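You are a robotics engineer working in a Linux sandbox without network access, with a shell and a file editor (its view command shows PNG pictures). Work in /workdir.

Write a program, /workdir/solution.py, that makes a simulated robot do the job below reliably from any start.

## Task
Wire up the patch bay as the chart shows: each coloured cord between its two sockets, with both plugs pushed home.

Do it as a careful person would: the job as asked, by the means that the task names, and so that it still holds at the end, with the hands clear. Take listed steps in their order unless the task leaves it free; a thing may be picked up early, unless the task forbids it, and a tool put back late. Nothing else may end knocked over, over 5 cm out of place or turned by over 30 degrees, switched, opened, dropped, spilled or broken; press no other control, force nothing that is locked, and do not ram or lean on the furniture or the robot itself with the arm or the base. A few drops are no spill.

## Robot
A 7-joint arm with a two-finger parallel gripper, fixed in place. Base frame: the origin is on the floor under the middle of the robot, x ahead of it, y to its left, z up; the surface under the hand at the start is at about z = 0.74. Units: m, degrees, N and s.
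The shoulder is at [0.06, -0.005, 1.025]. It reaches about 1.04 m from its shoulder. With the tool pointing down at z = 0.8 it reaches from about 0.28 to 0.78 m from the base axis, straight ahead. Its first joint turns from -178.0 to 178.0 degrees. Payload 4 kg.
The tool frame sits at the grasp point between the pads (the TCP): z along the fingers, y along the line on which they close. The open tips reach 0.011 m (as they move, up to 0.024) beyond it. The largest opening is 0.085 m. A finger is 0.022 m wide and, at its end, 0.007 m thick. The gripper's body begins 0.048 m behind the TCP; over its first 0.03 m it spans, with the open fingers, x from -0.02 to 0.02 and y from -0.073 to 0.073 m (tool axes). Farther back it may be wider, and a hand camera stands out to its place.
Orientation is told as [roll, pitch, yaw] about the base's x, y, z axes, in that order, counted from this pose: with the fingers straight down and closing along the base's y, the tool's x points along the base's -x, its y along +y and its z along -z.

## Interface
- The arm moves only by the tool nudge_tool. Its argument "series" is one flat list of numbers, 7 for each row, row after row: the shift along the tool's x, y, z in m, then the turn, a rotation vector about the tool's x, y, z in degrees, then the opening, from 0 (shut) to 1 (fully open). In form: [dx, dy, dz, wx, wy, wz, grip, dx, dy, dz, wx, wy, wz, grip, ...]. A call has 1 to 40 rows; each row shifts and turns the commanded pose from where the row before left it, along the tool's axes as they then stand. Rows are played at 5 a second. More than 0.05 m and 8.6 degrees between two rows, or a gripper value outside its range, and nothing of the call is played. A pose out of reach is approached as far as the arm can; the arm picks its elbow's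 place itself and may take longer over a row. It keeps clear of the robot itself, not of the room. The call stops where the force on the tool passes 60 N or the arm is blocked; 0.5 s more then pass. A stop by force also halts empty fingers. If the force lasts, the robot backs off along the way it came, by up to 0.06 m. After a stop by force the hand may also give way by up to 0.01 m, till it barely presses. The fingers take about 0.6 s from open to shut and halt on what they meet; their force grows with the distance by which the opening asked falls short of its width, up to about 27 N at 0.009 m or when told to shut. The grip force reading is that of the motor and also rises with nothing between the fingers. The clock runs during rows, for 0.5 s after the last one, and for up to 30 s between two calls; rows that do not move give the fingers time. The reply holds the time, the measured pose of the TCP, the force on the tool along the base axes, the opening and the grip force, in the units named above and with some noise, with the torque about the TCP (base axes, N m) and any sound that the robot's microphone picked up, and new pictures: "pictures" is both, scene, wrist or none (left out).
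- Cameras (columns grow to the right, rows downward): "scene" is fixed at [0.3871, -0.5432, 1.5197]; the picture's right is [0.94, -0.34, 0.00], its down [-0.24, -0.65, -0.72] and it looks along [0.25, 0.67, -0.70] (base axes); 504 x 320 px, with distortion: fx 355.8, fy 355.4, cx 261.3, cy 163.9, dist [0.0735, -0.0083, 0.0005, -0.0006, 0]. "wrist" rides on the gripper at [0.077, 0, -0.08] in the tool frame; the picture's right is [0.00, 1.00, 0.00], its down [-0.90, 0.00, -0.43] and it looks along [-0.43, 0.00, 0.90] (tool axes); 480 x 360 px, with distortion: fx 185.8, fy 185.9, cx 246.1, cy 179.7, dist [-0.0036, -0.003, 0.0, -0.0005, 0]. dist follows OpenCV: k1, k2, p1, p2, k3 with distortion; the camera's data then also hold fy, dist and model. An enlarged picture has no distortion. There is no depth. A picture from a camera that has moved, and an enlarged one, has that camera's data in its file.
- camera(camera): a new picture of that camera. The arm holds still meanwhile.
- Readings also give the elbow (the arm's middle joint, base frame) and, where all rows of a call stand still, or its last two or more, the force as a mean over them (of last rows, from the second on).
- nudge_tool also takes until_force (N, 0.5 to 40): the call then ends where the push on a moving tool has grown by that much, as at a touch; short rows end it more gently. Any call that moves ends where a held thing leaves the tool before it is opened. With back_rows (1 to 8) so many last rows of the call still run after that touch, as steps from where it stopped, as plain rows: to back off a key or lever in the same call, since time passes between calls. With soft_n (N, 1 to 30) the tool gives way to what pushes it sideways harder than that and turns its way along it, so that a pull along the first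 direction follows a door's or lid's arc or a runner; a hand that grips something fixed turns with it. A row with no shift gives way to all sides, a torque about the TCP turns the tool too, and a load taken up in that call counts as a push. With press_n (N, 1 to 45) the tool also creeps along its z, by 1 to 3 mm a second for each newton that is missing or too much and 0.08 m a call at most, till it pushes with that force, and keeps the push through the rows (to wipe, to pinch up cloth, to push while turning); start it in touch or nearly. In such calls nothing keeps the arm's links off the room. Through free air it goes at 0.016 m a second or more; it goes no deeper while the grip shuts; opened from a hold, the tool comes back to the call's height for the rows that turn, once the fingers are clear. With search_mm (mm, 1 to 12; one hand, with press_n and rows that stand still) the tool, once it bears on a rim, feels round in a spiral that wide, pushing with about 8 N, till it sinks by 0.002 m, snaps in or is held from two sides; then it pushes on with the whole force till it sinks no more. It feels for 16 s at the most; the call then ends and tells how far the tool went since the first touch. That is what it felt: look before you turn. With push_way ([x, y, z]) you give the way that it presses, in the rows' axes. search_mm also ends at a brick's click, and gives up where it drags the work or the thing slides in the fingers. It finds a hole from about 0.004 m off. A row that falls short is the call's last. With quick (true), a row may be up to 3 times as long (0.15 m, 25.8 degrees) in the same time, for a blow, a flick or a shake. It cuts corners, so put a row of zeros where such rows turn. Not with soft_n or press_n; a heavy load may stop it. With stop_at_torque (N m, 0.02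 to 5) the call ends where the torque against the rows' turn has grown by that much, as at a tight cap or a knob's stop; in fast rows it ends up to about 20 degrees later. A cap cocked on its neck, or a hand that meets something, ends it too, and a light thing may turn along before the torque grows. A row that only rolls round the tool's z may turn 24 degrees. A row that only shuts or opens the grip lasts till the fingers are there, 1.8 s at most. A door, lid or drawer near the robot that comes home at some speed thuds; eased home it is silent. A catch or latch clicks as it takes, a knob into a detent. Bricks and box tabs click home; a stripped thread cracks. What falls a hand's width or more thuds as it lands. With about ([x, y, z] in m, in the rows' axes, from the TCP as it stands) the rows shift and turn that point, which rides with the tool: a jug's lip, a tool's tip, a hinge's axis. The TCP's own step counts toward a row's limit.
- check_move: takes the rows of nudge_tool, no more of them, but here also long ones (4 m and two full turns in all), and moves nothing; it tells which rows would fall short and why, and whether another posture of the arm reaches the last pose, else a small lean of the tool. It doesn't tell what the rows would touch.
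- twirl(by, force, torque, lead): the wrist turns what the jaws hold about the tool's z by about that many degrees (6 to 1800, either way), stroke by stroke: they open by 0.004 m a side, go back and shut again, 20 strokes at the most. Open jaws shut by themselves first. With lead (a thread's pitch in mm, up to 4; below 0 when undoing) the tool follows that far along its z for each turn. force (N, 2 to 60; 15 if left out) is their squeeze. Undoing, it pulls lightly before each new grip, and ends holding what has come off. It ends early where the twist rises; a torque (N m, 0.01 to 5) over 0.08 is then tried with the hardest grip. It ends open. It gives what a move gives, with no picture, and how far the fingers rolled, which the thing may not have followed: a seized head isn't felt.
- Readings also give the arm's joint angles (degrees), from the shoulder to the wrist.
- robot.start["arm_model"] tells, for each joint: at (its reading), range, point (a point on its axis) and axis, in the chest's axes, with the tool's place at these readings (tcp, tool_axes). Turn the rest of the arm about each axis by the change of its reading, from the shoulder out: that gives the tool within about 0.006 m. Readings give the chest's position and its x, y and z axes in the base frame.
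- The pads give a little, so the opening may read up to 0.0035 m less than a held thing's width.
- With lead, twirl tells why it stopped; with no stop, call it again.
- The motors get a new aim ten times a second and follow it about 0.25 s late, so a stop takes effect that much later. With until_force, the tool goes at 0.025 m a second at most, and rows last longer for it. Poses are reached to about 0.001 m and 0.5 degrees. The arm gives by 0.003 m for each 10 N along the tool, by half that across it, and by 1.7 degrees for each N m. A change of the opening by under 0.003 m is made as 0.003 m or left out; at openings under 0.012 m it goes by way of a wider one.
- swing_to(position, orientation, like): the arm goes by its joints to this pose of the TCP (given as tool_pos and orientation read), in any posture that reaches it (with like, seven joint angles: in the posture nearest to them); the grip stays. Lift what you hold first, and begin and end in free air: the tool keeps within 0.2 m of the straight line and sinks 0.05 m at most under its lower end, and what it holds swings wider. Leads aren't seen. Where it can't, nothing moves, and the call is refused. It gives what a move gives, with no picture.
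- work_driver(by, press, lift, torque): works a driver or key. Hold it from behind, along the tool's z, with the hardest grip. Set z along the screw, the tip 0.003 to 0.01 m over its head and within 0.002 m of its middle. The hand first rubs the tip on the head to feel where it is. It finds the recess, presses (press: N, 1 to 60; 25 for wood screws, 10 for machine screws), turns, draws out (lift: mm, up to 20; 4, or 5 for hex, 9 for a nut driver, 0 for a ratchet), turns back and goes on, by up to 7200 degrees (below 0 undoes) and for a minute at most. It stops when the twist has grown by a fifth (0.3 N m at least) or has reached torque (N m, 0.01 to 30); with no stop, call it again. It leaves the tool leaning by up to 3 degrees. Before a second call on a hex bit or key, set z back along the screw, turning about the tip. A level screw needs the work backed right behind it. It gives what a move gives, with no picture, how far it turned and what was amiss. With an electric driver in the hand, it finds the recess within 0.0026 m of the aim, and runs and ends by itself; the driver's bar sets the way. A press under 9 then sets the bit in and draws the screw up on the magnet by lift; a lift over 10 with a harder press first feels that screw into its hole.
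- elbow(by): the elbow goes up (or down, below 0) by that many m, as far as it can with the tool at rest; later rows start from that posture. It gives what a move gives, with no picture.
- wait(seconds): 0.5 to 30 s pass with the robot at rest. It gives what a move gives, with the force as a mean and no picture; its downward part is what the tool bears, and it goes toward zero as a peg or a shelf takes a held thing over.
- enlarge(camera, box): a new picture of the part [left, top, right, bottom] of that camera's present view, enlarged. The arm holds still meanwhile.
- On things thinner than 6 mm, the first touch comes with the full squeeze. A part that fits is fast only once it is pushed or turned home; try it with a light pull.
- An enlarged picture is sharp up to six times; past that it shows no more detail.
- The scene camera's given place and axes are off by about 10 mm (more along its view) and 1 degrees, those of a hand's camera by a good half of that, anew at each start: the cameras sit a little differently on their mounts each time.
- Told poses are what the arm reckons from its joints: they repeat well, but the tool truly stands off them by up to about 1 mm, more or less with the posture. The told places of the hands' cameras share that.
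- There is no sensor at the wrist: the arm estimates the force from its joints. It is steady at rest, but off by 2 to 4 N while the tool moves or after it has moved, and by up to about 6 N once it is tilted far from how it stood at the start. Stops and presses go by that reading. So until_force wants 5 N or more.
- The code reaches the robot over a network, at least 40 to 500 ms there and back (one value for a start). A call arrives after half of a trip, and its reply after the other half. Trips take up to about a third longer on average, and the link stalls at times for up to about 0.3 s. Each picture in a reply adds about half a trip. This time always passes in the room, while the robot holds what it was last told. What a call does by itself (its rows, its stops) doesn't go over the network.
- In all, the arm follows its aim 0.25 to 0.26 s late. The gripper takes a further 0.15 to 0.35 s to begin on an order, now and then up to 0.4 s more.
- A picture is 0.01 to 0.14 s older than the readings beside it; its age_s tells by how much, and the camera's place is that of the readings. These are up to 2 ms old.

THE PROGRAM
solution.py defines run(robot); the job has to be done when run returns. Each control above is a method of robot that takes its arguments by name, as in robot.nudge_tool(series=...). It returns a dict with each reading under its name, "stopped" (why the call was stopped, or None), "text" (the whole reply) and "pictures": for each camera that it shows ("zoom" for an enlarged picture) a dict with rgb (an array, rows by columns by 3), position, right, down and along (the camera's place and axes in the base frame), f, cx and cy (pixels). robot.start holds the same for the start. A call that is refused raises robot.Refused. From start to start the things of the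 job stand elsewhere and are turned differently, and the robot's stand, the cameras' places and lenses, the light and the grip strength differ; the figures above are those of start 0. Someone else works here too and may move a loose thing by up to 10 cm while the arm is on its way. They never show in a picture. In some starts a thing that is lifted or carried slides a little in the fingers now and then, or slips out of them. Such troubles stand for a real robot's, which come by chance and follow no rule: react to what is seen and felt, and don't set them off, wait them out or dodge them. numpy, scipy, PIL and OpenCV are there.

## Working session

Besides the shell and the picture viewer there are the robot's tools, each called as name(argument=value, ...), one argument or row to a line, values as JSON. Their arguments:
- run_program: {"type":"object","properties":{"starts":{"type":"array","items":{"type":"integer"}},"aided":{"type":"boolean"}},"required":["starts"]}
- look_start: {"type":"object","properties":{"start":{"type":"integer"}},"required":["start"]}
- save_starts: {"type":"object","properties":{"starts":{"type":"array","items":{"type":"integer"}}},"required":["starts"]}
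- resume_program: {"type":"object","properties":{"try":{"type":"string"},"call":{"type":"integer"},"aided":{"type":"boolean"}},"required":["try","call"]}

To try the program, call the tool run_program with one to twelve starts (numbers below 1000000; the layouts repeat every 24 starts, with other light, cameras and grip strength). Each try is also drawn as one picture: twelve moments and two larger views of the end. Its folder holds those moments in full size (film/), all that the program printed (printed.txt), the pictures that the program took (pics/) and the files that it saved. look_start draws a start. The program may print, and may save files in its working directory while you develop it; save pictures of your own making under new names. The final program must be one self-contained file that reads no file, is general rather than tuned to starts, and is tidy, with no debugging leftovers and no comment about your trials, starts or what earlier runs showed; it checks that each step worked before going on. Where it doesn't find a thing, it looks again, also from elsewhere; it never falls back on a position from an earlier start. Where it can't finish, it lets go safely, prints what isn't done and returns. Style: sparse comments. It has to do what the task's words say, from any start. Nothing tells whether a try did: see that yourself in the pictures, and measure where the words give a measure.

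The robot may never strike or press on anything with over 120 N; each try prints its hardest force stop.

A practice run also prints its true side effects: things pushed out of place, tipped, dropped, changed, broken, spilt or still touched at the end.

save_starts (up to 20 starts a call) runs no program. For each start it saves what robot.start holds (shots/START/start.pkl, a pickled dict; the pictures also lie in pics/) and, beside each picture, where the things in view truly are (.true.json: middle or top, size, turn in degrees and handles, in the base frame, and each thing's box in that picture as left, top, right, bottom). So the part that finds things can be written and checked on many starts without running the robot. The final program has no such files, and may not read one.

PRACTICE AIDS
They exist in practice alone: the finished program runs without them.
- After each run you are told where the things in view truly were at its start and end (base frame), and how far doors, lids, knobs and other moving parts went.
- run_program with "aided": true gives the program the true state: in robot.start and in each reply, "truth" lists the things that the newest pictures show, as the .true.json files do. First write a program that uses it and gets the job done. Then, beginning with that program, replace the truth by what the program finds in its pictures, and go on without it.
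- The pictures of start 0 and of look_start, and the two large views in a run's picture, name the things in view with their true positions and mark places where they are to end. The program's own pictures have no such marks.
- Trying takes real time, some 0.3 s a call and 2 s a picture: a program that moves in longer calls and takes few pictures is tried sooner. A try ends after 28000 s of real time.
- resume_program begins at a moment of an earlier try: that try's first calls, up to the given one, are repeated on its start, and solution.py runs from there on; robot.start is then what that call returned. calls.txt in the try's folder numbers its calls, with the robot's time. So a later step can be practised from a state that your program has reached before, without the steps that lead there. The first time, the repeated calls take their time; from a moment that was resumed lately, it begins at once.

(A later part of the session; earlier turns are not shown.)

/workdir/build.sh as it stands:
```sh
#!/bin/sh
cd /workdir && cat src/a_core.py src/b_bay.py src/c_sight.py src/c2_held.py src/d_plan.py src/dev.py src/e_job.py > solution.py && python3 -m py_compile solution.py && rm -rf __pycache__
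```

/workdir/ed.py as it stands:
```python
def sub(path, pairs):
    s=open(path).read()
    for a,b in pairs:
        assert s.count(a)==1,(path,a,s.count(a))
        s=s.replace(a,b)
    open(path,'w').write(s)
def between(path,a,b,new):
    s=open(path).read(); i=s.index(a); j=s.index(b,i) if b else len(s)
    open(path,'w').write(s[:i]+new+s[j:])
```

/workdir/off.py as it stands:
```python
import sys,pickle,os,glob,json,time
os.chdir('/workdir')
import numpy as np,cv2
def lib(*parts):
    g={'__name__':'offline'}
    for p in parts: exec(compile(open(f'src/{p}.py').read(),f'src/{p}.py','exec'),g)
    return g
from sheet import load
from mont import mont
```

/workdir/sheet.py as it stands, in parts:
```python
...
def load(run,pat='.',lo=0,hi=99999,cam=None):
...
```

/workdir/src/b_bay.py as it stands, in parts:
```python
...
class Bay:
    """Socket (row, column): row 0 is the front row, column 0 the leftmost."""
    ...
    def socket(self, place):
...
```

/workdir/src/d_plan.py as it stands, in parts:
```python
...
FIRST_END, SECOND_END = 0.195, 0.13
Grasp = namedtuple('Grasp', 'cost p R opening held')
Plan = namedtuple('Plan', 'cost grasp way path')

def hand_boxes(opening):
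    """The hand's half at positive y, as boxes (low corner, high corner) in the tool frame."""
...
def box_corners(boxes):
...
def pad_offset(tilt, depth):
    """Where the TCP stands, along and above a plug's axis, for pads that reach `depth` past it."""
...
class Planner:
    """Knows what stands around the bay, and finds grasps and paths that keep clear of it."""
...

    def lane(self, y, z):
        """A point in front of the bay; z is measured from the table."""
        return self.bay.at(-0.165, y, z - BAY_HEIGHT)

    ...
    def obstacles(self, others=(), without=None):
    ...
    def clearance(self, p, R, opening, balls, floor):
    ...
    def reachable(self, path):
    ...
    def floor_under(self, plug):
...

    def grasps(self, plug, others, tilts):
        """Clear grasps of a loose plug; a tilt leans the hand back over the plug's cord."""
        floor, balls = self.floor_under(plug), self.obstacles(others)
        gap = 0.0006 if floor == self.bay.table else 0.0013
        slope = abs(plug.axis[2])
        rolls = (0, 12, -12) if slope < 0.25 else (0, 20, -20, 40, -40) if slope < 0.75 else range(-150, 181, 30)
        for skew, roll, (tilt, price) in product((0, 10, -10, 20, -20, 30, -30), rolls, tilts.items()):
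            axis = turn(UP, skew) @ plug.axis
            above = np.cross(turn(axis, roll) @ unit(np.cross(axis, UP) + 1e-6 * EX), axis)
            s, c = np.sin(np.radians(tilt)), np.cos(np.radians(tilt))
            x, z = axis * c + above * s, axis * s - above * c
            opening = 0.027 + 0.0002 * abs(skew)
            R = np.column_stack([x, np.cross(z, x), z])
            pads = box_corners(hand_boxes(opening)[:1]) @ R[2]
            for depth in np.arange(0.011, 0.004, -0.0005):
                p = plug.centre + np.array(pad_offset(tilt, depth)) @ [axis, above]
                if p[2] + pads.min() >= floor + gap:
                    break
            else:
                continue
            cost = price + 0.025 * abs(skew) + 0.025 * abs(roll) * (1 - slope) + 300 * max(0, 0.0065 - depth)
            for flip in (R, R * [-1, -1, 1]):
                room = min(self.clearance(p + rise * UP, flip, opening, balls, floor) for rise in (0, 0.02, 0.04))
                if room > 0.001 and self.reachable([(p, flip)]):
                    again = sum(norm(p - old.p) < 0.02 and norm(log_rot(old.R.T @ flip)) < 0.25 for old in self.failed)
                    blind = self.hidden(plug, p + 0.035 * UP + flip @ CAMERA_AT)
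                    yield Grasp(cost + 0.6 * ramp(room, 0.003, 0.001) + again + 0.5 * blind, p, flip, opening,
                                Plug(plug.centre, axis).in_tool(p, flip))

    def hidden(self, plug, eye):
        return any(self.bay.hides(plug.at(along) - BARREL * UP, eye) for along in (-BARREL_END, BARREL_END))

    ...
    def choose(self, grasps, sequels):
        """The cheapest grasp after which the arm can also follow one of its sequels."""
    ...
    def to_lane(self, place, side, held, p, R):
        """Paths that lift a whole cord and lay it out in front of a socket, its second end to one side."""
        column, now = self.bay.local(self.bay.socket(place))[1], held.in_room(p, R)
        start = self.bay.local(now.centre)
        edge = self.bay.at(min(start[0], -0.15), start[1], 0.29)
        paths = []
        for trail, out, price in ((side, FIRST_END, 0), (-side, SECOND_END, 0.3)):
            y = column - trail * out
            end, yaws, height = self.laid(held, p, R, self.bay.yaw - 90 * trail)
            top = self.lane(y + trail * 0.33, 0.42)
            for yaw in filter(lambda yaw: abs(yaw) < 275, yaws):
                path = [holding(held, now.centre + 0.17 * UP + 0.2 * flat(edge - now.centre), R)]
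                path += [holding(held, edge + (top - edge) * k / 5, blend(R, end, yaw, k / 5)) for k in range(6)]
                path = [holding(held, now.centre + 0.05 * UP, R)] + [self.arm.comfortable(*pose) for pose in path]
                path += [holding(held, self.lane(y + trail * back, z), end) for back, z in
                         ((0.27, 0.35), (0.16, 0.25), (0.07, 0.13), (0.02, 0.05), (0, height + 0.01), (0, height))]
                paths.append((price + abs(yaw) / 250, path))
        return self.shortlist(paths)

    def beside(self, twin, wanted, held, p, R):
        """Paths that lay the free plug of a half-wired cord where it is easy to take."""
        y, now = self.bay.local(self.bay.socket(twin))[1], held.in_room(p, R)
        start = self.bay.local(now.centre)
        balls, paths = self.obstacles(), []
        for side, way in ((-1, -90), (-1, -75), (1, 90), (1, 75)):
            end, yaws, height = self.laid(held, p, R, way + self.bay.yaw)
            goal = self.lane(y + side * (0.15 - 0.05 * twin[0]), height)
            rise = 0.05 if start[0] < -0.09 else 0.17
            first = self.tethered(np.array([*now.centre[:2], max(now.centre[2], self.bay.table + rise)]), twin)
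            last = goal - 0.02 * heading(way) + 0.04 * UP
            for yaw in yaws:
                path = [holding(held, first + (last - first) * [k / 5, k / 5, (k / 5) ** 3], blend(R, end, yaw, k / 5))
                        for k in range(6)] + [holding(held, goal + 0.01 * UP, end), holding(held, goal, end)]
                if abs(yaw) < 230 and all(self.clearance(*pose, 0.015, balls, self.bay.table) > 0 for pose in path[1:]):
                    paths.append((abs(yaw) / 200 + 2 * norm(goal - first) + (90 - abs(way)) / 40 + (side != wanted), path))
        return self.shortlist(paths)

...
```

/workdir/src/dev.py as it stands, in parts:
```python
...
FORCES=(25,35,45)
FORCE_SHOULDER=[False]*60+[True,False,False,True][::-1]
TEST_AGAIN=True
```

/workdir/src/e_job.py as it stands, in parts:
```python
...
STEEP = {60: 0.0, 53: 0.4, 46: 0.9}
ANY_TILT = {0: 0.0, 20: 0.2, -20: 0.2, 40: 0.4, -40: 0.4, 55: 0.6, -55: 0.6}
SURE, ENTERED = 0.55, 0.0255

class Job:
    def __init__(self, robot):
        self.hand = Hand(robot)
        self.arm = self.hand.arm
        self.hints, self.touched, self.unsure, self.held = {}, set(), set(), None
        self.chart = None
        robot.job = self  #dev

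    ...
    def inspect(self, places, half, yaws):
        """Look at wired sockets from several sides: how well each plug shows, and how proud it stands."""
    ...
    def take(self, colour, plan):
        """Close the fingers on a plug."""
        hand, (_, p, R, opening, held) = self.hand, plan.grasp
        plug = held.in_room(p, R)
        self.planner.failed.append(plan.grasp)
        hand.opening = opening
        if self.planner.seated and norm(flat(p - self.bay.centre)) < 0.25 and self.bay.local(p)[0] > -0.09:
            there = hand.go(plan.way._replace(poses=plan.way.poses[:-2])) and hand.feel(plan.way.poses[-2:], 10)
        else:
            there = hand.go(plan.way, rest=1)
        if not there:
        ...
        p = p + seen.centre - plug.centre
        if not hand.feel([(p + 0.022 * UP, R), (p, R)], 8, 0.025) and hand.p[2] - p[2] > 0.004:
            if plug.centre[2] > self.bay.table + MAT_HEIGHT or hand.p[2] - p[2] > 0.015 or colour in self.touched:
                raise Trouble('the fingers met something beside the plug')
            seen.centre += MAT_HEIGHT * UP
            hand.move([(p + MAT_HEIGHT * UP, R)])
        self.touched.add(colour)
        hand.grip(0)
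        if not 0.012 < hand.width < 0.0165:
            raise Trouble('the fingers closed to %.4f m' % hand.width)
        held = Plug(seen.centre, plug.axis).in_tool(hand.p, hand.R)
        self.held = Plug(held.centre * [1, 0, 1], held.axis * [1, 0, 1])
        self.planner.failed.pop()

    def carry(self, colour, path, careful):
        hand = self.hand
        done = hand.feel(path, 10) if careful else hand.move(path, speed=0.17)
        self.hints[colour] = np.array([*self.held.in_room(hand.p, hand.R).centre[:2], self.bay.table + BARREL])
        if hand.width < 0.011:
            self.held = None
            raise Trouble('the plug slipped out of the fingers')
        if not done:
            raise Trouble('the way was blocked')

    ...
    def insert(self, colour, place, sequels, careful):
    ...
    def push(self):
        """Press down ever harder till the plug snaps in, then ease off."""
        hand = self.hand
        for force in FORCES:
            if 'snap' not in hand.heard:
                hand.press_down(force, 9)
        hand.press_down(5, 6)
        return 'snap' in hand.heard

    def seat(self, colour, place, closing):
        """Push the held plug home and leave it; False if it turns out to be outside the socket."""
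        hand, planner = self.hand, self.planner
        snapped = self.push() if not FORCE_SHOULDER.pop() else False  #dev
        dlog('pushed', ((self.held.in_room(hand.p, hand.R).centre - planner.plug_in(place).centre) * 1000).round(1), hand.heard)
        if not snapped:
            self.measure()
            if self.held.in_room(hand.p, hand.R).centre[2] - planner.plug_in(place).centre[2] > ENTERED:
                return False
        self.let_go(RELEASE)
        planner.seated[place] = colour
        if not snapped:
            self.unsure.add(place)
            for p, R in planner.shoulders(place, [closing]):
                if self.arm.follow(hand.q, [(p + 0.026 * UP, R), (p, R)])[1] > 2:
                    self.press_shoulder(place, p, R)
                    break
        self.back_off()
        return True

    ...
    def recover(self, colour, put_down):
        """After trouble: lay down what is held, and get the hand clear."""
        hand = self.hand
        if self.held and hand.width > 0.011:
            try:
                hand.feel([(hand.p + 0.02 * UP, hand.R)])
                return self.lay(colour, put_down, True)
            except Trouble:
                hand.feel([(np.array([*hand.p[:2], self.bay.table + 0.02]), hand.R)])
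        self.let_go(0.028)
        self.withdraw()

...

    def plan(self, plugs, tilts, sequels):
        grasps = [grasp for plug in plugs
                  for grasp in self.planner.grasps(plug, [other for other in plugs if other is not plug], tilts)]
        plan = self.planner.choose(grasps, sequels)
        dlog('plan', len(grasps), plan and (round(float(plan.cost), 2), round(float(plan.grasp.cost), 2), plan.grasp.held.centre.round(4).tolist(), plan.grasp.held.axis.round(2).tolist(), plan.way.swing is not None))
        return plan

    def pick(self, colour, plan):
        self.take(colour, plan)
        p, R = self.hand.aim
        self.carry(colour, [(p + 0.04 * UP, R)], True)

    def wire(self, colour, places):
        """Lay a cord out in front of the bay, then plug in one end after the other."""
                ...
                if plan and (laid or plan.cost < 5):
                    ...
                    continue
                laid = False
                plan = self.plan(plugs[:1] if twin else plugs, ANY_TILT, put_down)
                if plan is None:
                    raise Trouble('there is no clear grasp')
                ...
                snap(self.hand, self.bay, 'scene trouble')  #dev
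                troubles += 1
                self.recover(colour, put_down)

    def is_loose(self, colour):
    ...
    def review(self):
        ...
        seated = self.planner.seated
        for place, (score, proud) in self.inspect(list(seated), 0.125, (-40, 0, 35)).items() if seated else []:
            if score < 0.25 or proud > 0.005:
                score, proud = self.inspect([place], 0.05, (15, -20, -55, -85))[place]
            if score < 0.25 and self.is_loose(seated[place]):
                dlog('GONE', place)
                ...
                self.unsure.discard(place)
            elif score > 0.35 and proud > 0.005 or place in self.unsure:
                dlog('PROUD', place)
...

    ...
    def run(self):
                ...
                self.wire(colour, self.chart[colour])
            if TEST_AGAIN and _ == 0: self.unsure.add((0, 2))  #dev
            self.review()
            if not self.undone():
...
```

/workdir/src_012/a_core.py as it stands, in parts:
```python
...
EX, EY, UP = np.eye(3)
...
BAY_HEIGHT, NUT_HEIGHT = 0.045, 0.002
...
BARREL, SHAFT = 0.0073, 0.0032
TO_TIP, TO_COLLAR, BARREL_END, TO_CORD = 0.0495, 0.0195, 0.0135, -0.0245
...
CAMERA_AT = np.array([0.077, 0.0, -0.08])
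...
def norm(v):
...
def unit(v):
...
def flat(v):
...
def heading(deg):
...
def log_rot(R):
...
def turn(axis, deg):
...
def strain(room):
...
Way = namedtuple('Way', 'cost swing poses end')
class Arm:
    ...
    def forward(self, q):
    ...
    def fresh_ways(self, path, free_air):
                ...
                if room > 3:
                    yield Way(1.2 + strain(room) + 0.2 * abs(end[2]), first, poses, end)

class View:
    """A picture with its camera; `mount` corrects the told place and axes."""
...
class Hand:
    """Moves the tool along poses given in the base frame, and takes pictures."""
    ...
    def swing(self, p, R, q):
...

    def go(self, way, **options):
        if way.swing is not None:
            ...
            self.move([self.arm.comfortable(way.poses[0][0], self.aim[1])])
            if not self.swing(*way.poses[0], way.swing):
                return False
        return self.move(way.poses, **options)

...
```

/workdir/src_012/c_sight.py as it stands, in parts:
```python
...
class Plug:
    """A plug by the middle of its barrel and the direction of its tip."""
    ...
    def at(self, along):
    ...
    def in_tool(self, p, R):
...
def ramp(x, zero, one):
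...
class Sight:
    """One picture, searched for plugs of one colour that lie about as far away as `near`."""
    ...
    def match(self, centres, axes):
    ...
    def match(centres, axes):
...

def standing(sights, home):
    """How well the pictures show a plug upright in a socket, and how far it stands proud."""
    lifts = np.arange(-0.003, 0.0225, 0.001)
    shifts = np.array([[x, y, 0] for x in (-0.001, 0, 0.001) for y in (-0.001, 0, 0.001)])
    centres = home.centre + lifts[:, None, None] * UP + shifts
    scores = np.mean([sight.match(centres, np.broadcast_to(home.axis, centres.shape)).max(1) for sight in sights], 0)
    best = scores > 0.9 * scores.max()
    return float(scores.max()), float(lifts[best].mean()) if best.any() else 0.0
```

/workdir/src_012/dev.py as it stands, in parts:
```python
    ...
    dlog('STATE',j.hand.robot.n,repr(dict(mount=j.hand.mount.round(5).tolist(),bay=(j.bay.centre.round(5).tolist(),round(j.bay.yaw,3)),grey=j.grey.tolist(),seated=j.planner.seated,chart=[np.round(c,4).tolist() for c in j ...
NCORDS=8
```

View /workdir/v/a.png

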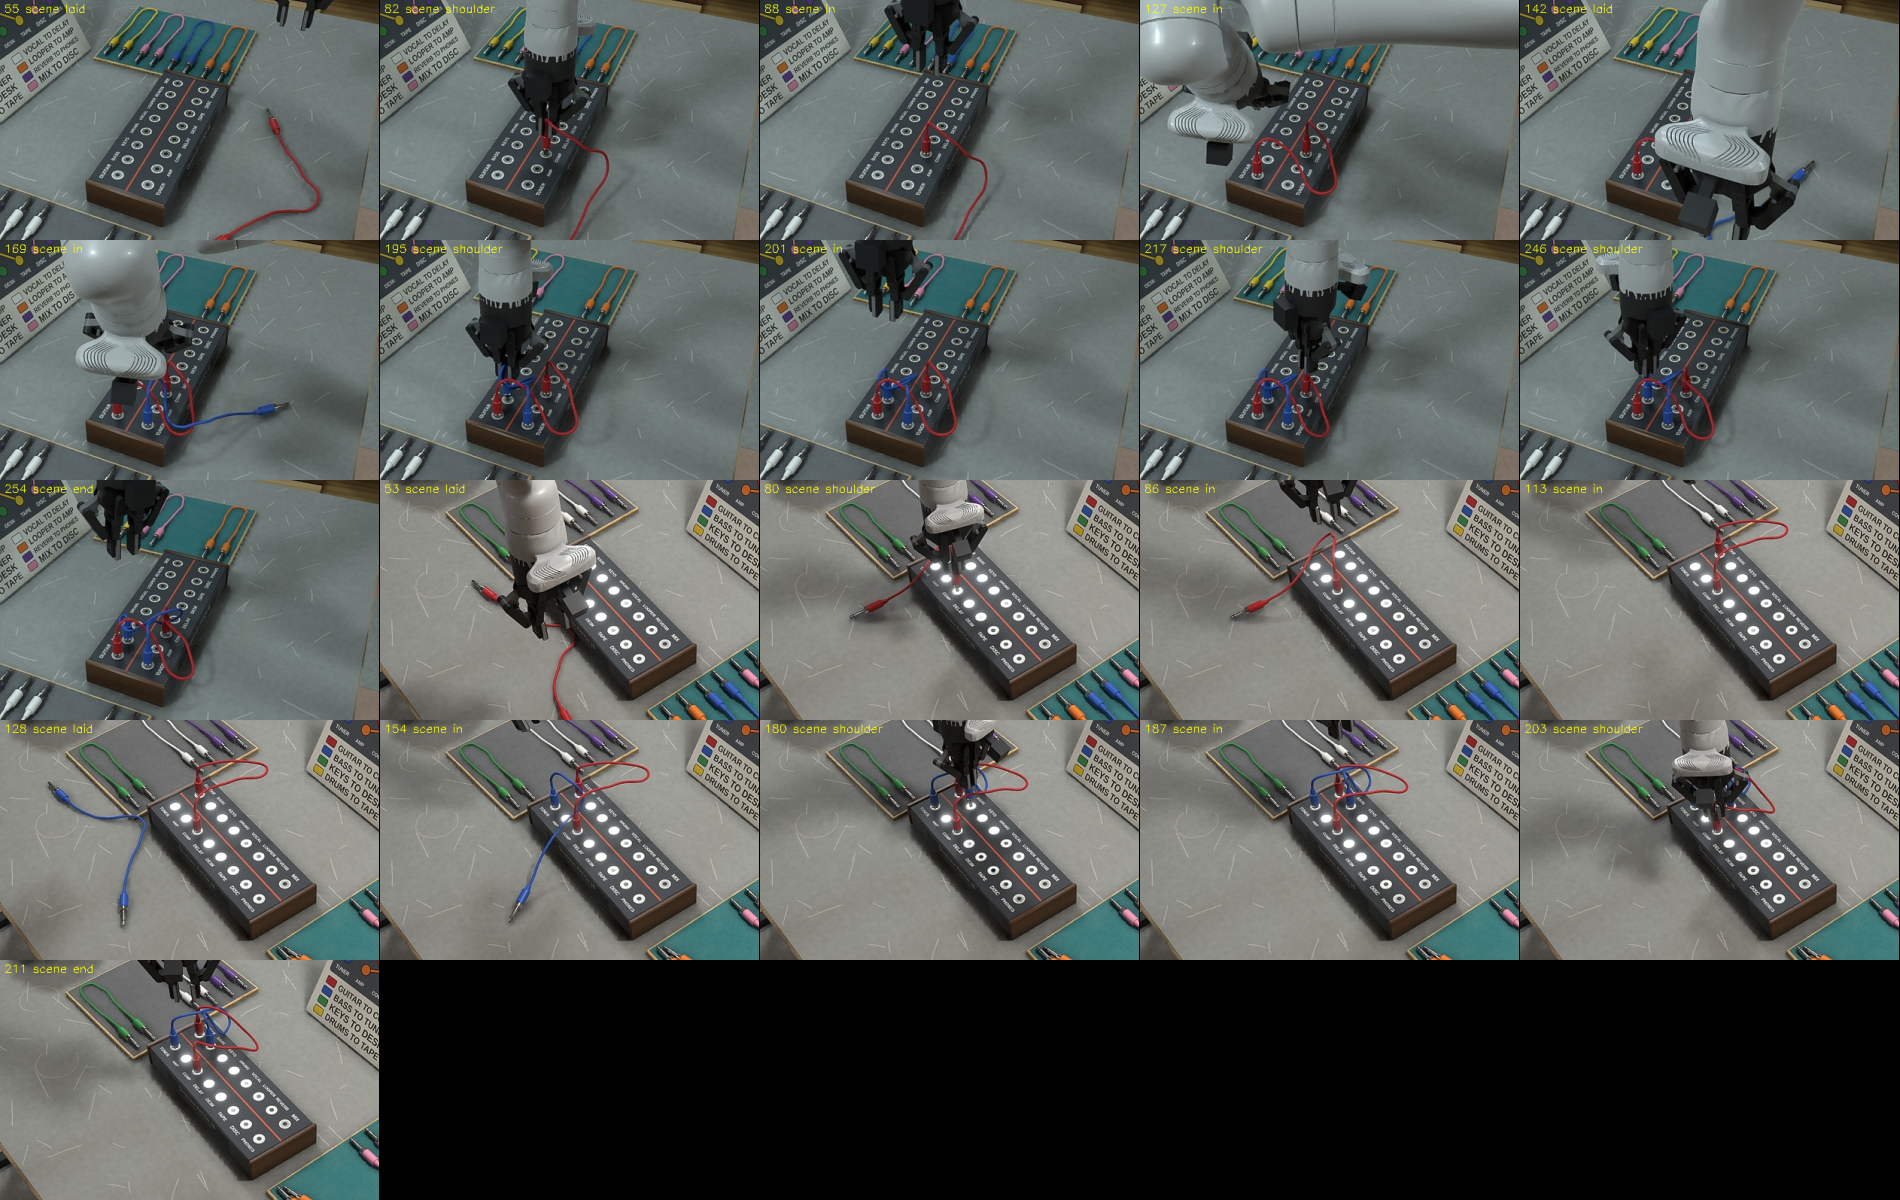

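```bash
cd /workdir && grep -h -B2 -A4 "REFUSED" runs/01[23]_*/log.txt | grep -E "#|REF" | cut -c1-130; cat t_stand.py; cat > /tmp/st.py <<'E'
import sys; sys.path.insert(0,'/workdir')
from off import *
g=lib('a_core','b_bay','c_sight','d_plan','dev'); globals().update({k:v for k,v in g.items() if k[0]!='_'})
for run in sys.argv[1].split(','):
    ds=load(run,'^final')[:3]; ctx=ds[-1]['ctx']; bay=Bay(*ctx['bay']); views=[View(d['pictures']['zoom'],ctx['mount']) for d in ds]
    truth=[t for d in load(run,'.',ds[0]['n']-3) for t in d['truth'] or [] if 'jack' in t['name']]
    for place,colour in ctx['seated'].items():
        home=Plug(bay.socket(place)+TO_COLLAR*UP,-UP); S=[Sight(v,ctx['grey'],colour,bay.centre) for v in views]
        t=[x['centre'][2] for x in truth if x['name'].startswith(colour) and norm(flat(x['centre']-home.centre))<0.008]
        a=standing(S,home)
        print(run[4:],place,colour.ljust(7),'all %.2f %4.1f |'%(a[0],a[1]*1e3),' '.join('%.2f %4.1f |'%(b[0],b[1]*1e3) for s in S for b in [standing([s],home)]),'true',t and round((t[-1]-0.7922)*1e3))
E
python3 /tmp/st.py 012_start0,012_start4,012_start19,012_start23,013_start4
```

```text
  #242 nu t=473 p=[551, 294, 1010] o=[0, 0, 180] F=[-1, 0, -3] w=0.0211 q=[5, 57, -79, 57, -124, -100, 118] real 1/720 
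  #243 nu t=474 p=[413, 333, 1070] o=[0, 0, 180] F=[1, 0, -1] w=0.0211 q=[8, 46, -85, 70, -133, -100, 100] real 1/721 
   REFUSED swing_to it found no way there; nothing moved
  #244 enlarge picture wide red
  #245 enlarge picture pair red
  #246 nu t=477 p=[441, 473, 1043] o=[0, 0, -135] F=[0, -1, 1] w=0.0211 q=[33, 59, -81, 39, -117, -108, 151] real 2/725 
  #95 nu t=215 p=[442, 134, 1069] o=[0, 0, -135] F=[0, 0, 0] w=0.0285 q=[-28, 47, -100, 86, -133, -100, 158] real 3/245 
   REFUSED swing_to it found no way there; nothing moved
  #96 enlarge picture scene trouble
  #97 nu t=217 p=[442, 134, 1069] o=[0, 0, -135] F=[0, 0, 0] w=0.0285 q=[-28, 47, -100, 86, -133, -100, 158] real 1/247 
from off import *
g=lib('a_core','b_bay','c_sight','d_plan'); globals().update({k:v for k,v in g.items() if k!='__name__'})
for run in sys.argv[1:]:
    print(run)
    for d in load(run,'pushed'):
        ctx=d['ctx']; bay=Bay(*ctx['bay']); colour=d['tag'].split()[1]
        v=View(list(d['pictures'].values())[0],ctx['mount'])
        s=d['state']; w=Plug(*d['held']).in_room(np.array(s['tool_pos']),from_rpy(s['orientation']))
        homes=[Plug(bay.socket((r,c))+TO_COLLAR*UP,-UP) for r in (0,1) for c in range(8)]
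        home=min(homes,key=lambda h:norm(h.centre-w.centre))
        print(' ',d['n'],colour,np.round(standing([Sight(v,ctx['grey'],colour,home.centre)],home),4),'kin',((w.centre-home.centre)*1000).round(1))
start0 (0, 2) red     all 0.68  1.5 | 0.51  2.5 | 0.76  1.5 | 0.78  1.0 | true 0
start0 (1, 0) red     all 0.62  1.5 | 0.77  3.0 | 0.57  1.0 | 0.53  1.0 | true 0
start0 (0, 0) blue    all 0.68  1.5 | 0.60  2.5 | 0.71  1.5 | 0.75  1.0 | true []
start0 (1, 1) blue    all 0.09 -2.5 | 0.09 -2.5 | 0.09 -2.0 | 0.08 -2.5 | true []
start0 (0, 4) green   all 0.75  1.5 | 0.75  2.5 | 0.76  1.0 | 0.76  2.0 | true 0
start0 (1, 2) green   all 0.01 22.0 | 0.00  0.0 | 0.04 22.0 | 0.00  0.0 | true []
start0 (0, 5) yellow  all 0.71  0.5 | 0.68  0.5 | 0.78  0.5 | 0.68  1.0 | true []
start0 (1, 3) yellow  all 0.57  1.0 | 0.71  1.0 | 0.40  1.5 | 0.59  2.5 | true []
start0 (0, 3) white   all 0.49  1.5 | 0.43  5.0 | 0.56 -1.0 | 0.52  0.5 | true 1
start0 (1, 4) white   all 0.49  6.5 | 0.41  7.0 | 0.48  5.5 | 0.61  5.5 | true 4
start0 (0, 1) orange  all 0.65  2.5 | 0.68  2.5 | 0.80  2.0 | 0.48  3.5 | true 0
start0 (1, 5) orange  all 0.81  0.5 | 0.83  1.0 | 0.80  0.5 | 0.81  1.0 | true 0
start0 (0, 7) purple  all 0.79  0.0 | 0.84  0.5 | 0.83  0.5 | 0.71  2.0 | true 0
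start0 (1, 6) purple  all 0.81  1.0 | 0.83  0.5 | 0.80  0.5 | 0.81  1.0 | true 0
start0 (0, 6) pink    all 0.78  0.5 | 0.83  1.0 | 0.81  0.5 | 0.72  1.5 | true []
start0 (1, 7) pink    all 0.59  0.5 | 0.63  0.0 | 0.47  0.0 | 0.69  1.0 | true []
start4 (0, 2) red     all 0.02 22.0 | 0.00  0.0 | 0.02 22.0 | 0.04 21.5 | true []
start4 (1, 0) red     all 0.68  1.0 | 0.65  1.0 | 0.72  1.5 | 0.70  0.5 | true 0
start4 (0, 0) blue    all 0.67  1.0 | 0.40  7.5 | 0.83  2.0 | 0.81  0.5 | true []
start4 (1, 1) blue    all 0.75  3.0 | 0.72  3.0 | 0.78  4.0 | 0.76  2.0 | true []
start4 (0, 4) green   all 0.75  1.5 | 0.76  1.5 | 0.75  1.5 | 0.73  1.5 | true 0
start4 (1, 2) green   all 0.61  3.0 | 0.79  1.5 | 0.71 11.0 | 0.49  1.0 | true 1
start4 (0, 5) yellow  all 0.73  1.0 | 0.80  1.0 | 0.75  1.0 | 0.66  1.0 | true []
start4 (1, 3) yellow  all 0.54 18.5 | 0.57 16.5 | 0.27 19.5 | 0.77 18.5 | true []
start4 (0, 3) white   all 0.47  3.5 | 0.42  4.0 | 0.50  2.5 | 0.51  4.0 | true 0
start4 (1, 4) white   all 0.28  1.0 | 0.11 15.7 | 0.45  1.0 | 0.33  0.0 | true 0
start4 (0, 1) orange  all 0.75  1.0 | 0.67  2.0 | 0.79  1.0 | 0.81  0.0 | true 0
start4 (1, 5) orange  all 0.62  1.0 | 0.50  7.0 | 0.59  7.0 | 0.78  0.5 | true 0
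start4 (0, 7) purple  all 0.77  0.5 | 0.82  0.5 | 0.82  1.5 | 0.68  1.5 | true 0
start4 (1, 6) purple  all 0.76 18.5 | 0.83 19.5 | 0.80 18.5 | 0.68 18.5 | true 19
start4 (0, 6) pink    all 0.75  0.5 | 0.82  0.0 | 0.78  1.0 | 0.65  1.0 | true []
start4 (1, 7) pink    all 0.77  9.5 | 0.76 10.0 | 0.80 10.5 | 0.77  8.5 | true []
start19 (0, 2) red     all 0.49  1.5 | 0.44 13.0 | 0.53  2.5 | 0.59  0.0 | true 0
start19 (1, 0) red     all 0.65  3.0 | 0.80  2.5 | 0.60  2.0 | 0.57  6.0 | true 0
start19 (0, 0) blue    all 0.70  2.0 | 0.56  5.0 | 0.80  2.5 | 0.75  1.0 | true []
start19 (1, 1) blue    all 0.63  2.0 | 0.77  3.0 | 0.47  2.5 | 0.66  0.5 | true []
start19 (0, 4) green   all 0.66  1.5 | 0.61  2.5 | 0.66  1.5 | 0.74  1.5 | true 0
start19 (1, 2) green   all 0.65  2.0 | 0.79  3.0 | 0.48  1.0 | 0.69  1.0 | true 0
start19 (0, 5) yellow  all 0.76  2.5 | 0.81  2.5 | 0.77  2.5 | 0.71  1.5 | true []
start19 (1, 3) yellow  all 0.61  1.5 | 0.63  1.5 | 0.41  3.0 | 0.80  1.0 | true []
start19 (0, 3) white   all 0.56  8.5 | 0.43  6.0 | 0.63  5.0 | 0.68 12.5 | true 0
start19 (1, 4) white   all 0.36  0.5 | 0.32  4.5 | 0.43  0.0 | 0.36 -0.5 | true 0
start19 (0, 1) orange  all 0.70  2.5 | 0.65  3.0 | 0.79  2.5 | 0.66  3.0 | true 0
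start19 (1, 5) orange  all 0.60  7.5 | 0.62 14.5 | 0.67 10.5 | 0.79  0.5 | true 0
start19 (0, 7) purple  all 0.76  1.0 | 0.82  1.5 | 0.81  1.5 | 0.67  1.5 | true 0
start19 (1, 6) purple  all 0.80  2.0 | 0.82  3.0 | 0.80  2.0 | 0.79  1.0 | true 1
start19 (0, 6) pink    all 0.75  0.5 | 0.82  0.5 | 0.78  0.5 | 0.65  0.5 | true []
start19 (1, 7) pink    all 0.72  0.5 | 0.82  1.0 | 0.54  0.0 | 0.80  0.5 | true []
start23 (0, 2) red     all 0.69  0.5 | 0.65 -2.0 | 0.72  0.0 | 0.74  1.5 | true 0
start23 (1, 0) red     all 0.72  0.5 | 0.78 -1.0 | 0.81  0.5 | 0.69  5.5 | true 0
start23 (0, 0) blue    all 0.72  1.0 | 0.54  2.0 | 0.82  0.5 | 0.81  2.5 | true []
start23 (1, 1) blue    all 0.44  0.0 | 0.75 -1.0 | 0.33  1.0 | 0.38 14.0 | true []
start23 (0, 4) green   all 0.42 10.5 | 0.55  2.0 | 0.46 11.5 | 0.51 18.5 | true 0
start23 (1, 2) green   all 0.28  5.0 | 0.34 14.5 | 0.31  1.5 | 0.28  4.0 | true 0
start23 (0, 5) yellow  all 0.44  0.0 | 0.31 -1.0 | 0.52 -0.5 | 0.50  0.5 | true []
start23 (1, 3) yellow  all 0.56 15.0 | 0.56 11.0 | 0.38 17.0 | 0.78 16.5 | true []
start23 (0, 3) white   all 0.51  6.0 | 0.53 12.0 | 0.54  4.0 | 0.49  6.0 | true 0
start23 (1, 4) white   all 0.22 11.0 | 0.21  0.5 | 0.21 17.5 | 0.30 10.4 | true 0
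start23 (0, 1) orange  all 0.72  0.5 | 0.63 -1.5 | 0.79  0.5 | 0.78  1.5 | true 0
start23 (1, 5) orange  all 0.48  8.6 | 0.70 -1.5 | 0.54 13.5 | 0.59 17.5 | true 0
start23 (0, 7) purple  all 0.59 -0.5 | 0.53 -1.0 | 0.66 -1.0 | 0.58  0.5 | true 0
start23 (1, 6) purple  all 0.71  0.0 | 0.69 -1.5 | 0.71 -0.5 | 0.76  0.5 | true 0
start23 (0, 6) pink    all 0.54  2.0 | 0.72 -1.5 | 0.66  3.5 | 0.49 17.5 | true []
start23 (1, 7) pink    all 0.66 -1.0 | 0.76 -1.5 | 0.51  0.0 | 0.72  0.0 | true []
start4 (0, 2) red     all 0.61  2.0 | 0.56  2.5 | 0.65  1.5 | 0.64  2.5 | true 0
start4 (1, 0) red     all 0.66  1.0 | 0.79  1.0 | 0.53  1.0 | 0.65  1.0 | true 0
start4 (0, 0) blue    all 0.53  4.5 | 0.68  2.0 | 0.61 11.0 | 0.36 17.5 | true []
start4 (1, 1) blue    all 0.45  8.0 | 0.56 11.0 | 0.46  5.5 | 0.34  7.0 | true []
```

```bash
cd /workdir && python3 - <<'E'
from ed import *
sub('src/a_core.py',[
("yield Way(1.2 + strain(room) + 0.2 * abs(end[2]), first, poses, end)","yield Way(1.2 + strain(room) + 0.2 * abs(end[2]) + 0.4 * (end[5] < 0), first, poses, end)"),
("""            if not self.swing(*way.poses[0], way.swing):
                return False
""","""            if not self.swing(*way.poses[0], way.swing) and not self.swing_round(*way.poses[0], way.swing):
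                return False
"""),
("""    def go(self, way""","""    def swing_round(self, p, R, q):
        \"\"\"Swing by way of a plain posture with the fingers down.\"\"\"
        for roll in (q[6], self.q[6], 0):
            plain = np.r_[(self.q[0] + q[0]) / 4, np.radians([10, 0, 90, 0, 80]), roll]
            if self.swing(*self.arm.forward(plain)[:2], plain) and self.swing(p, R, q):
                return True
        return False

    def go(self, way"""),
])
between('src/c_sight.py',"def standing(",None,'''def standing(sights, home):
    """How well the best picture shows a plug upright in a socket, and the least it stands proud in a good one."""
    lifts = np.arange(-0.003, 0.0225, 0.001)
    shifts = np.array([[x, y, 0] for x in (-0.001, 0, 0.001) for y in (-0.001, 0, 0.001)])
    centres = home.centre + lifts[:, None, None] * UP + shifts
    scores = np.array([sight.match(centres, np.broadcast_to(home.axis, centres.shape)).max(1) for sight in sights])
    proud = [lifts[own >= 0.9 * own.max()].mean() for own in scores if own.max() >= 0.55 * scores.max()]
    return float(scores.max()), float(min(proud))
''')
between('src/d_plan.py',"    def grasps(","    def hidden(",'''    def grasps(self, plug, others, tilts, part=BY_BARREL):
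        """Clear grasps of a loose plug; a tilt leans the hand back over the plug's cord."""
        floor, balls = self.floor_under(plug), self.obstacles(others)
        gap = 0.0006 if floor == self.bay.table else 0.0013
        centre, slope = plug.at(part.along), abs(plug.axis[2])
        rolls = (0, 20, -20, 40, -40) if slope > 0.25 or part != BY_BARREL else (0, 12, -12)
        rolls = rolls if slope < 0.75 else range(-150, 181, 30)
        for skew, roll, (tilt, price) in product((0, 10, -10, 20, -20, 30, -30), rolls, tilts.items()):
            axis = turn(UP, skew) @ plug.axis
            above = np.cross(turn(axis, roll) @ unit(np.cross(axis, UP) + 1e-6 * EX), axis)
            s, c = np.sin(np.radians(tilt)), np.cos(np.radians(tilt))
            x, z = axis * c + above * s, axis * s - above * c
            opening = part.opening + 0.0002 * abs(skew)
            R = np.column_stack([x, np.cross(z, x), z])
            pads = box_corners(hand_boxes(opening)[:1]) @ R[2]
            for depth in np.arange(0.011, 0.55 * part.radius, -0.0005):
                p = centre + np.array(pad_offset(tilt, depth)) @ [axis, above]
                if p[2] + pads.min() >= floor + gap:
                    break
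            else:
                continue
            cost = part.price + price + 0.025 * (abs(skew) + abs(roll) * (1 - slope)) + 300 * max(0, 0.0065 - depth)
            for flip in (R, R * [-1, -1, 1]):
                room = min(self.clearance(p + rise * UP, flip, width, balls, floor)
                           for rise, width in ((0, 2 * part.radius), (0, opening), (0.02, opening), (0.04, opening)))
                if room > 0.001 and self.reachable([(p, flip)]):
                    again = sum(norm(p - old.p) < 0.02 and norm(log_rot(old.R.T @ flip)) < 0.25 for old in self.failed)
                    blind = self.hidden(plug, p + 0.035 * UP + flip @ CAMERA_AT)
                    yield Grasp(cost + 0.6 * ramp(room, 0.003, 0.001) + again + 0.5 * blind, p, flip, opening, part,
                                Plug(centre - part.along * axis, axis).in_tool(p, flip))

''')
sub('src/d_plan.py',[("Grasp = namedtuple('Grasp', 'cost p R opening held')\n","""Part = namedtuple('Part', 'along radius opening price')
BY_BARREL = Part(0, BARREL, 0.027, 0)
IN_A_CORNER = Part(0, BARREL, 0.02, 0.5), Part(0.033, SHAFT, 0.015, 0.5), Part(-0.04, 0.003, 0.018, 1)
Grasp = namedtuple('Grasp', 'cost p R opening part held')
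"""),
('''    def lane(self, y, z):
        """A point in front of the bay; z is measured from the table."""
        return self.bay.at(-0.165, y, z - BAY_HEIGHT)''','''    def lane(self, y, z, back=0.0):
        """A point in front of the bay; z is measured from the table."""
        return self.bay.at(-0.165 - back, y, z - BAY_HEIGHT)'''),
("""        for trail, out, price in ((side, FIRST_END, 0), (-side, SECOND_END, 0.3)):
""","""        for trail, out, backs, price in ((side, FIRST_END, (0.035, 0), 0), (-side, SECOND_END, (0.01, 0.02), 0.3)):
"""),
("top = self.lane(y + trail * 0.33, 0.42)","top = self.lane(y + trail * 0.33, 0.42, backs[0])"),
("""self.lane(y + trail * back, z), end) for back, z in
""","""self.lane(y + trail * rest, z, np.interp(z, (0.05, 0.25), backs[::-1])), end) for rest, z in
"""),
("goal = self.lane(y + side * (0.15 - 0.05 * twin[0]), height)","goal = self.lane(y + side * (0.15 - 0.05 * twin[0]), height, 0.01)"),
])
f='src/e_job.py'
sub(f,[("0.55, 0.0255","0.55, 0.0235"),
("hand, (_, p, R, opening, held) = self.hand, plan.grasp","hand, (_, p, R, opening, part, held) = self.hand, plan.grasp"),
("if not 0.012 < hand.width < 0.0165:","if not -0.0027 < hand.width - 2 * part.radius < 0.002:"),
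("        self.planner.failed.pop()\n","        self.least_width = 1.5 * part.radius - 0.001\n"),
("        if hand.width < 0.011:\n","        if hand.width < self.least_width:\n"),
("if self.held and hand.width > 0.011:","if self.held and hand.width > self.least_width:"),
("        self.chart = None\n","        self.chart, self.least_width = None, 0.0\n"),
("""    def plan(self, plugs, tilts, sequels):
        grasps = [grasp for plug in plugs
                  for grasp in self.planner.grasps(plug, [other for other in plugs if other is not plug], tilts)]
""","""    def plan(self, plugs, tilts, sequels, parts=(BY_BARREL,)):
        grasps = [grasp for plug, part in product(plugs, parts)
                  for grasp in self.planner.grasps(plug, [other for other in plugs if other is not plug], tilts, part)]
"""),
("""        self.carry(colour, [(p + 0.04 * UP, R)], True)
""","""        self.carry(colour, [(p + 0.04 * UP, R)], True)
        self.planner.failed.pop()
"""),
("""                plan = self.plan(plugs[:1] if twin else plugs, ANY_TILT, put_down)
""","""                plugs = plugs[:1] if twin else plugs
                plan = self.plan(plugs, ANY_TILT, put_down)
                if plan is None or troubles > 1:
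                    plan = self.plan(plugs, ANY_TILT, put_down, (BY_BARREL, *IN_A_CORNER))
"""),
("""        for place, (score, proud) in self.inspect(list(seated), 0.125, (-40, 0, 35)).items() if seated else []:
            if score < 0.25 or proud > 0.005:
                score, proud = self.inspect([place], 0.05, (15, -20, -55, -85))[place]
            if score < 0.25 and self.is_loose(seated[place]):""","""        for place, (score, proud) in self.inspect(list(seated), 0.125, (-40, 0, 35)).items() if seated else []:
            if score < 0.3 or proud > 0.005:
                score, proud = self.inspect([place], 0.05, (15, -20, -55, -85))[place]
            if score < 0.3 and self.is_loose(seated[place]):"""),
("elif score > 0.35 and proud > 0.005 or","elif score > 0.45 and proud > 0.005 or"),
("        snapped = self.push() if not FORCE_SHOULDER.pop() else False  #dev\n","        snapped = self.push()\n"),
("            if TEST_AGAIN and _ == 0: self.unsure.add((0, 2))  #dev\n",""),
("for force in FORCES:","for force in (25, 35, 45):"),
("""                troubles += 1
""","""                troubles += 1
"""),
])
s=open('src/dev.py').read(); s=s[:s.index('NCORDS=')]+'NCORDS=8\n'; open('src/dev.py','w').write(s)
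E
./build.sh; cat > /tmp/c.py <<'E'
import sys; sys.path.insert(0,'/workdir')
from off import *
L=lib('a_core','b_bay','c_sight','d_plan','dev','e_job'); globals().update(L)
class R0: start=pickle.load(open('shots/0/start.pkl','rb'))
h=Hand(R0); bay=Bay([0.5776,0.2362,0.7851],-0.4); P=Planner(h,bay); P.seated={(0,2):'red'}
print(h.arm.forward(np.radians([0,10,0,90,0,80,0]))[0])
for loc,hd,sl in (((-78,174,22),172,-24),((-53,178,27),163,-30),((-70,0,7),90,0),((0,172,7),180,0),((0,0,52),90,0),((-72,-20,7),100,0),((70,0,7),90,0)):
    plug=Plug(bay.at(loc[0]/1e3,loc[1]/1e3,loc[2]/1e3-BAY_HEIGHT),heading(hd)*np.cos(np.radians(sl))+UP*np.sin(np.radians(sl)))
    for name,tilts,parts,seq in (('steep',STEEP,[BY_BARREL],partial(P.to_socket,(1,0),(0,2),1)),('any',ANY_TILT,[BY_BARREL],partial(P.beside,(0,2),1)),('corner',ANY_TILT,IN_A_CORNER,partial(P.beside,(0,2),1))):
        t=time.time(); G=[g for part in parts for g in P.grasps(plug,[],tilts,part)]; pl=P.choose(G,seq)
        print(loc,hd,name,len(G),pl and (round(pl.cost,2),round(pl.grasp.cost,2),pl.grasp.part,pl.grasp.R[:,2].round(2)),'%.1fs'%(time.time()-t))
E
python3 /tmp/c.py; python3 t_plan.py all | grep -E "None|^0|cost [3-9]"
```

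```text
[0.44273149 0.00132725 1.07503652]
(-78, 174, 22) 172 steep 14 (np.float64(1.9), np.float64(1.15), Part(along=0, radius=0.0073, opening=0.027, price=0), array([-0.43,  0.23, -0.87])) 0.8s
(-78, 174, 22) 172 any 165 (np.float64(0.81), np.float64(0.0), Part(along=0, radius=0.0073, opening=0.027, price=0), array([ 0.4 , -0.06, -0.91])) 1.9s
(-78, 174, 22) 172 corner 357 (np.float64(1.31), np.float64(0.5), Part(along=0, radius=0.0073, opening=0.02, price=0.5), array([ 0.4 , -0.06, -0.91])) 3.3s
(-53, 178, 27) 163 steep 0 None 0.3s
(-53, 178, 27) 163 any 0 None 0.7s
(-53, 178, 27) 163 corner 136 (np.float64(1.48), np.float64(0.65), Part(along=0.033, radius=0.0032, opening=0.015, price=0.5), array([ 0.48, -0.15, -0.87])) 2.2s
(-70, 0, 7) 90 steep 0 None 0.1s
(-70, 0, 7) 90 any 0 None 0.2s
(-70, 0, 7) 90 corner 0 None 0.8s
(0, 172, 7) 180 steep 0 None 0.1s
(0, 172, 7) 180 any 0 None 0.2s
(0, 172, 7) 180 corner 0 None 0.7s
(0, 0, 52) 90 steep 35 (np.float64(2.35), np.float64(1.25), Part(along=0, radius=0.0073, opening=0.027, price=0), array([ 0.  ,  0.87, -0.5 ])) 0.9s
(0, 0, 52) 90 any 71 (np.float64(2.18), np.float64(1.25), Part(along=0, radius=0.0073, opening=0.027, price=0), array([ 0.,  0., -1.])) 0.8s
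(0, 0, 52) 90 corner 185 (np.float64(2.68), np.float64(1.75), Part(along=0.033, radius=0.0032, opening=0.015, price=0.5), array([ 0.,  0., -1.])) 1.2s
(-72, -20, 7) 100 steep 0 None 0.1s
(-72, -20, 7) 100 any 0 None 0.1s
(-72, -20, 7) 100 corner 0 None 0.6s
(70, 0, 7) 90 steep 0 None 0.1s
(70, 0, 7) 90 any 0 None 0.2s
(70, 0, 7) 90 corner 0 None 0.5s
0.635 0.24
   blue B look S 12 None 0.2 0.1 0.4
   green B look  19 cost 4.05 g 0.25 tilt 59 camdir 115 zdir [-0.37  0.78 -0.5 ] swing True end lean 180 0.1 0.1 0.8
   yellow B look S 18 cost 3.84 g 0.25 tilt 59 camdir 115 zdir [-0.37  0.78 -0.5 ] swing False end lean 180 0.2 0.1 0.9
   purple B look  18 cost 3.94 g 0.25 tilt 59 camdir 115 zdir [-0.37  0.78 -0.5 ] swing True end lean 90 0.1 0.1 0.9
0.635 0.03
0.633 0.2
   green B look  19 cost 4.05 g 0.25 tilt 59 camdir 115 zdir [-0.37  0.78 -0.5 ] swing True end lean 180 0.1 0.1 0.8
   yellow B look S 18 cost 3.84 g 0.25 tilt 59 camdir 115 zdir [-0.37  0.78 -0.5 ] swing False end lean 180 0.2 0.1 0.8
   purple B look  18 cost 3.48 g 0.25 tilt 59 camdir 115 zdir [-0.37  0.78 -0.5 ] swing True end lean 90 0.1 0.1 0.9
0.57 0.03
0.6 0.24
   blue B look S 17 cost 3.12 g 1.65 tilt 46 camdir -95 zdir [-0.06 -0.72 -0.69] swing False end lean -75 0.2 0.1 0.5
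   green B look  19 cost 3.95 g 1.15 tilt 53 camdir 95 zdir [-0.07  0.8  -0.6 ] swing False end lean 180 0.1 0.1 0.8
   yellow B look  18 cost 4.30 g 1.15 tilt 53 camdir 95 zdir [-0.07  0.8  -0.6 ] swing False end lean -59 0.1 0.1 0.9
```

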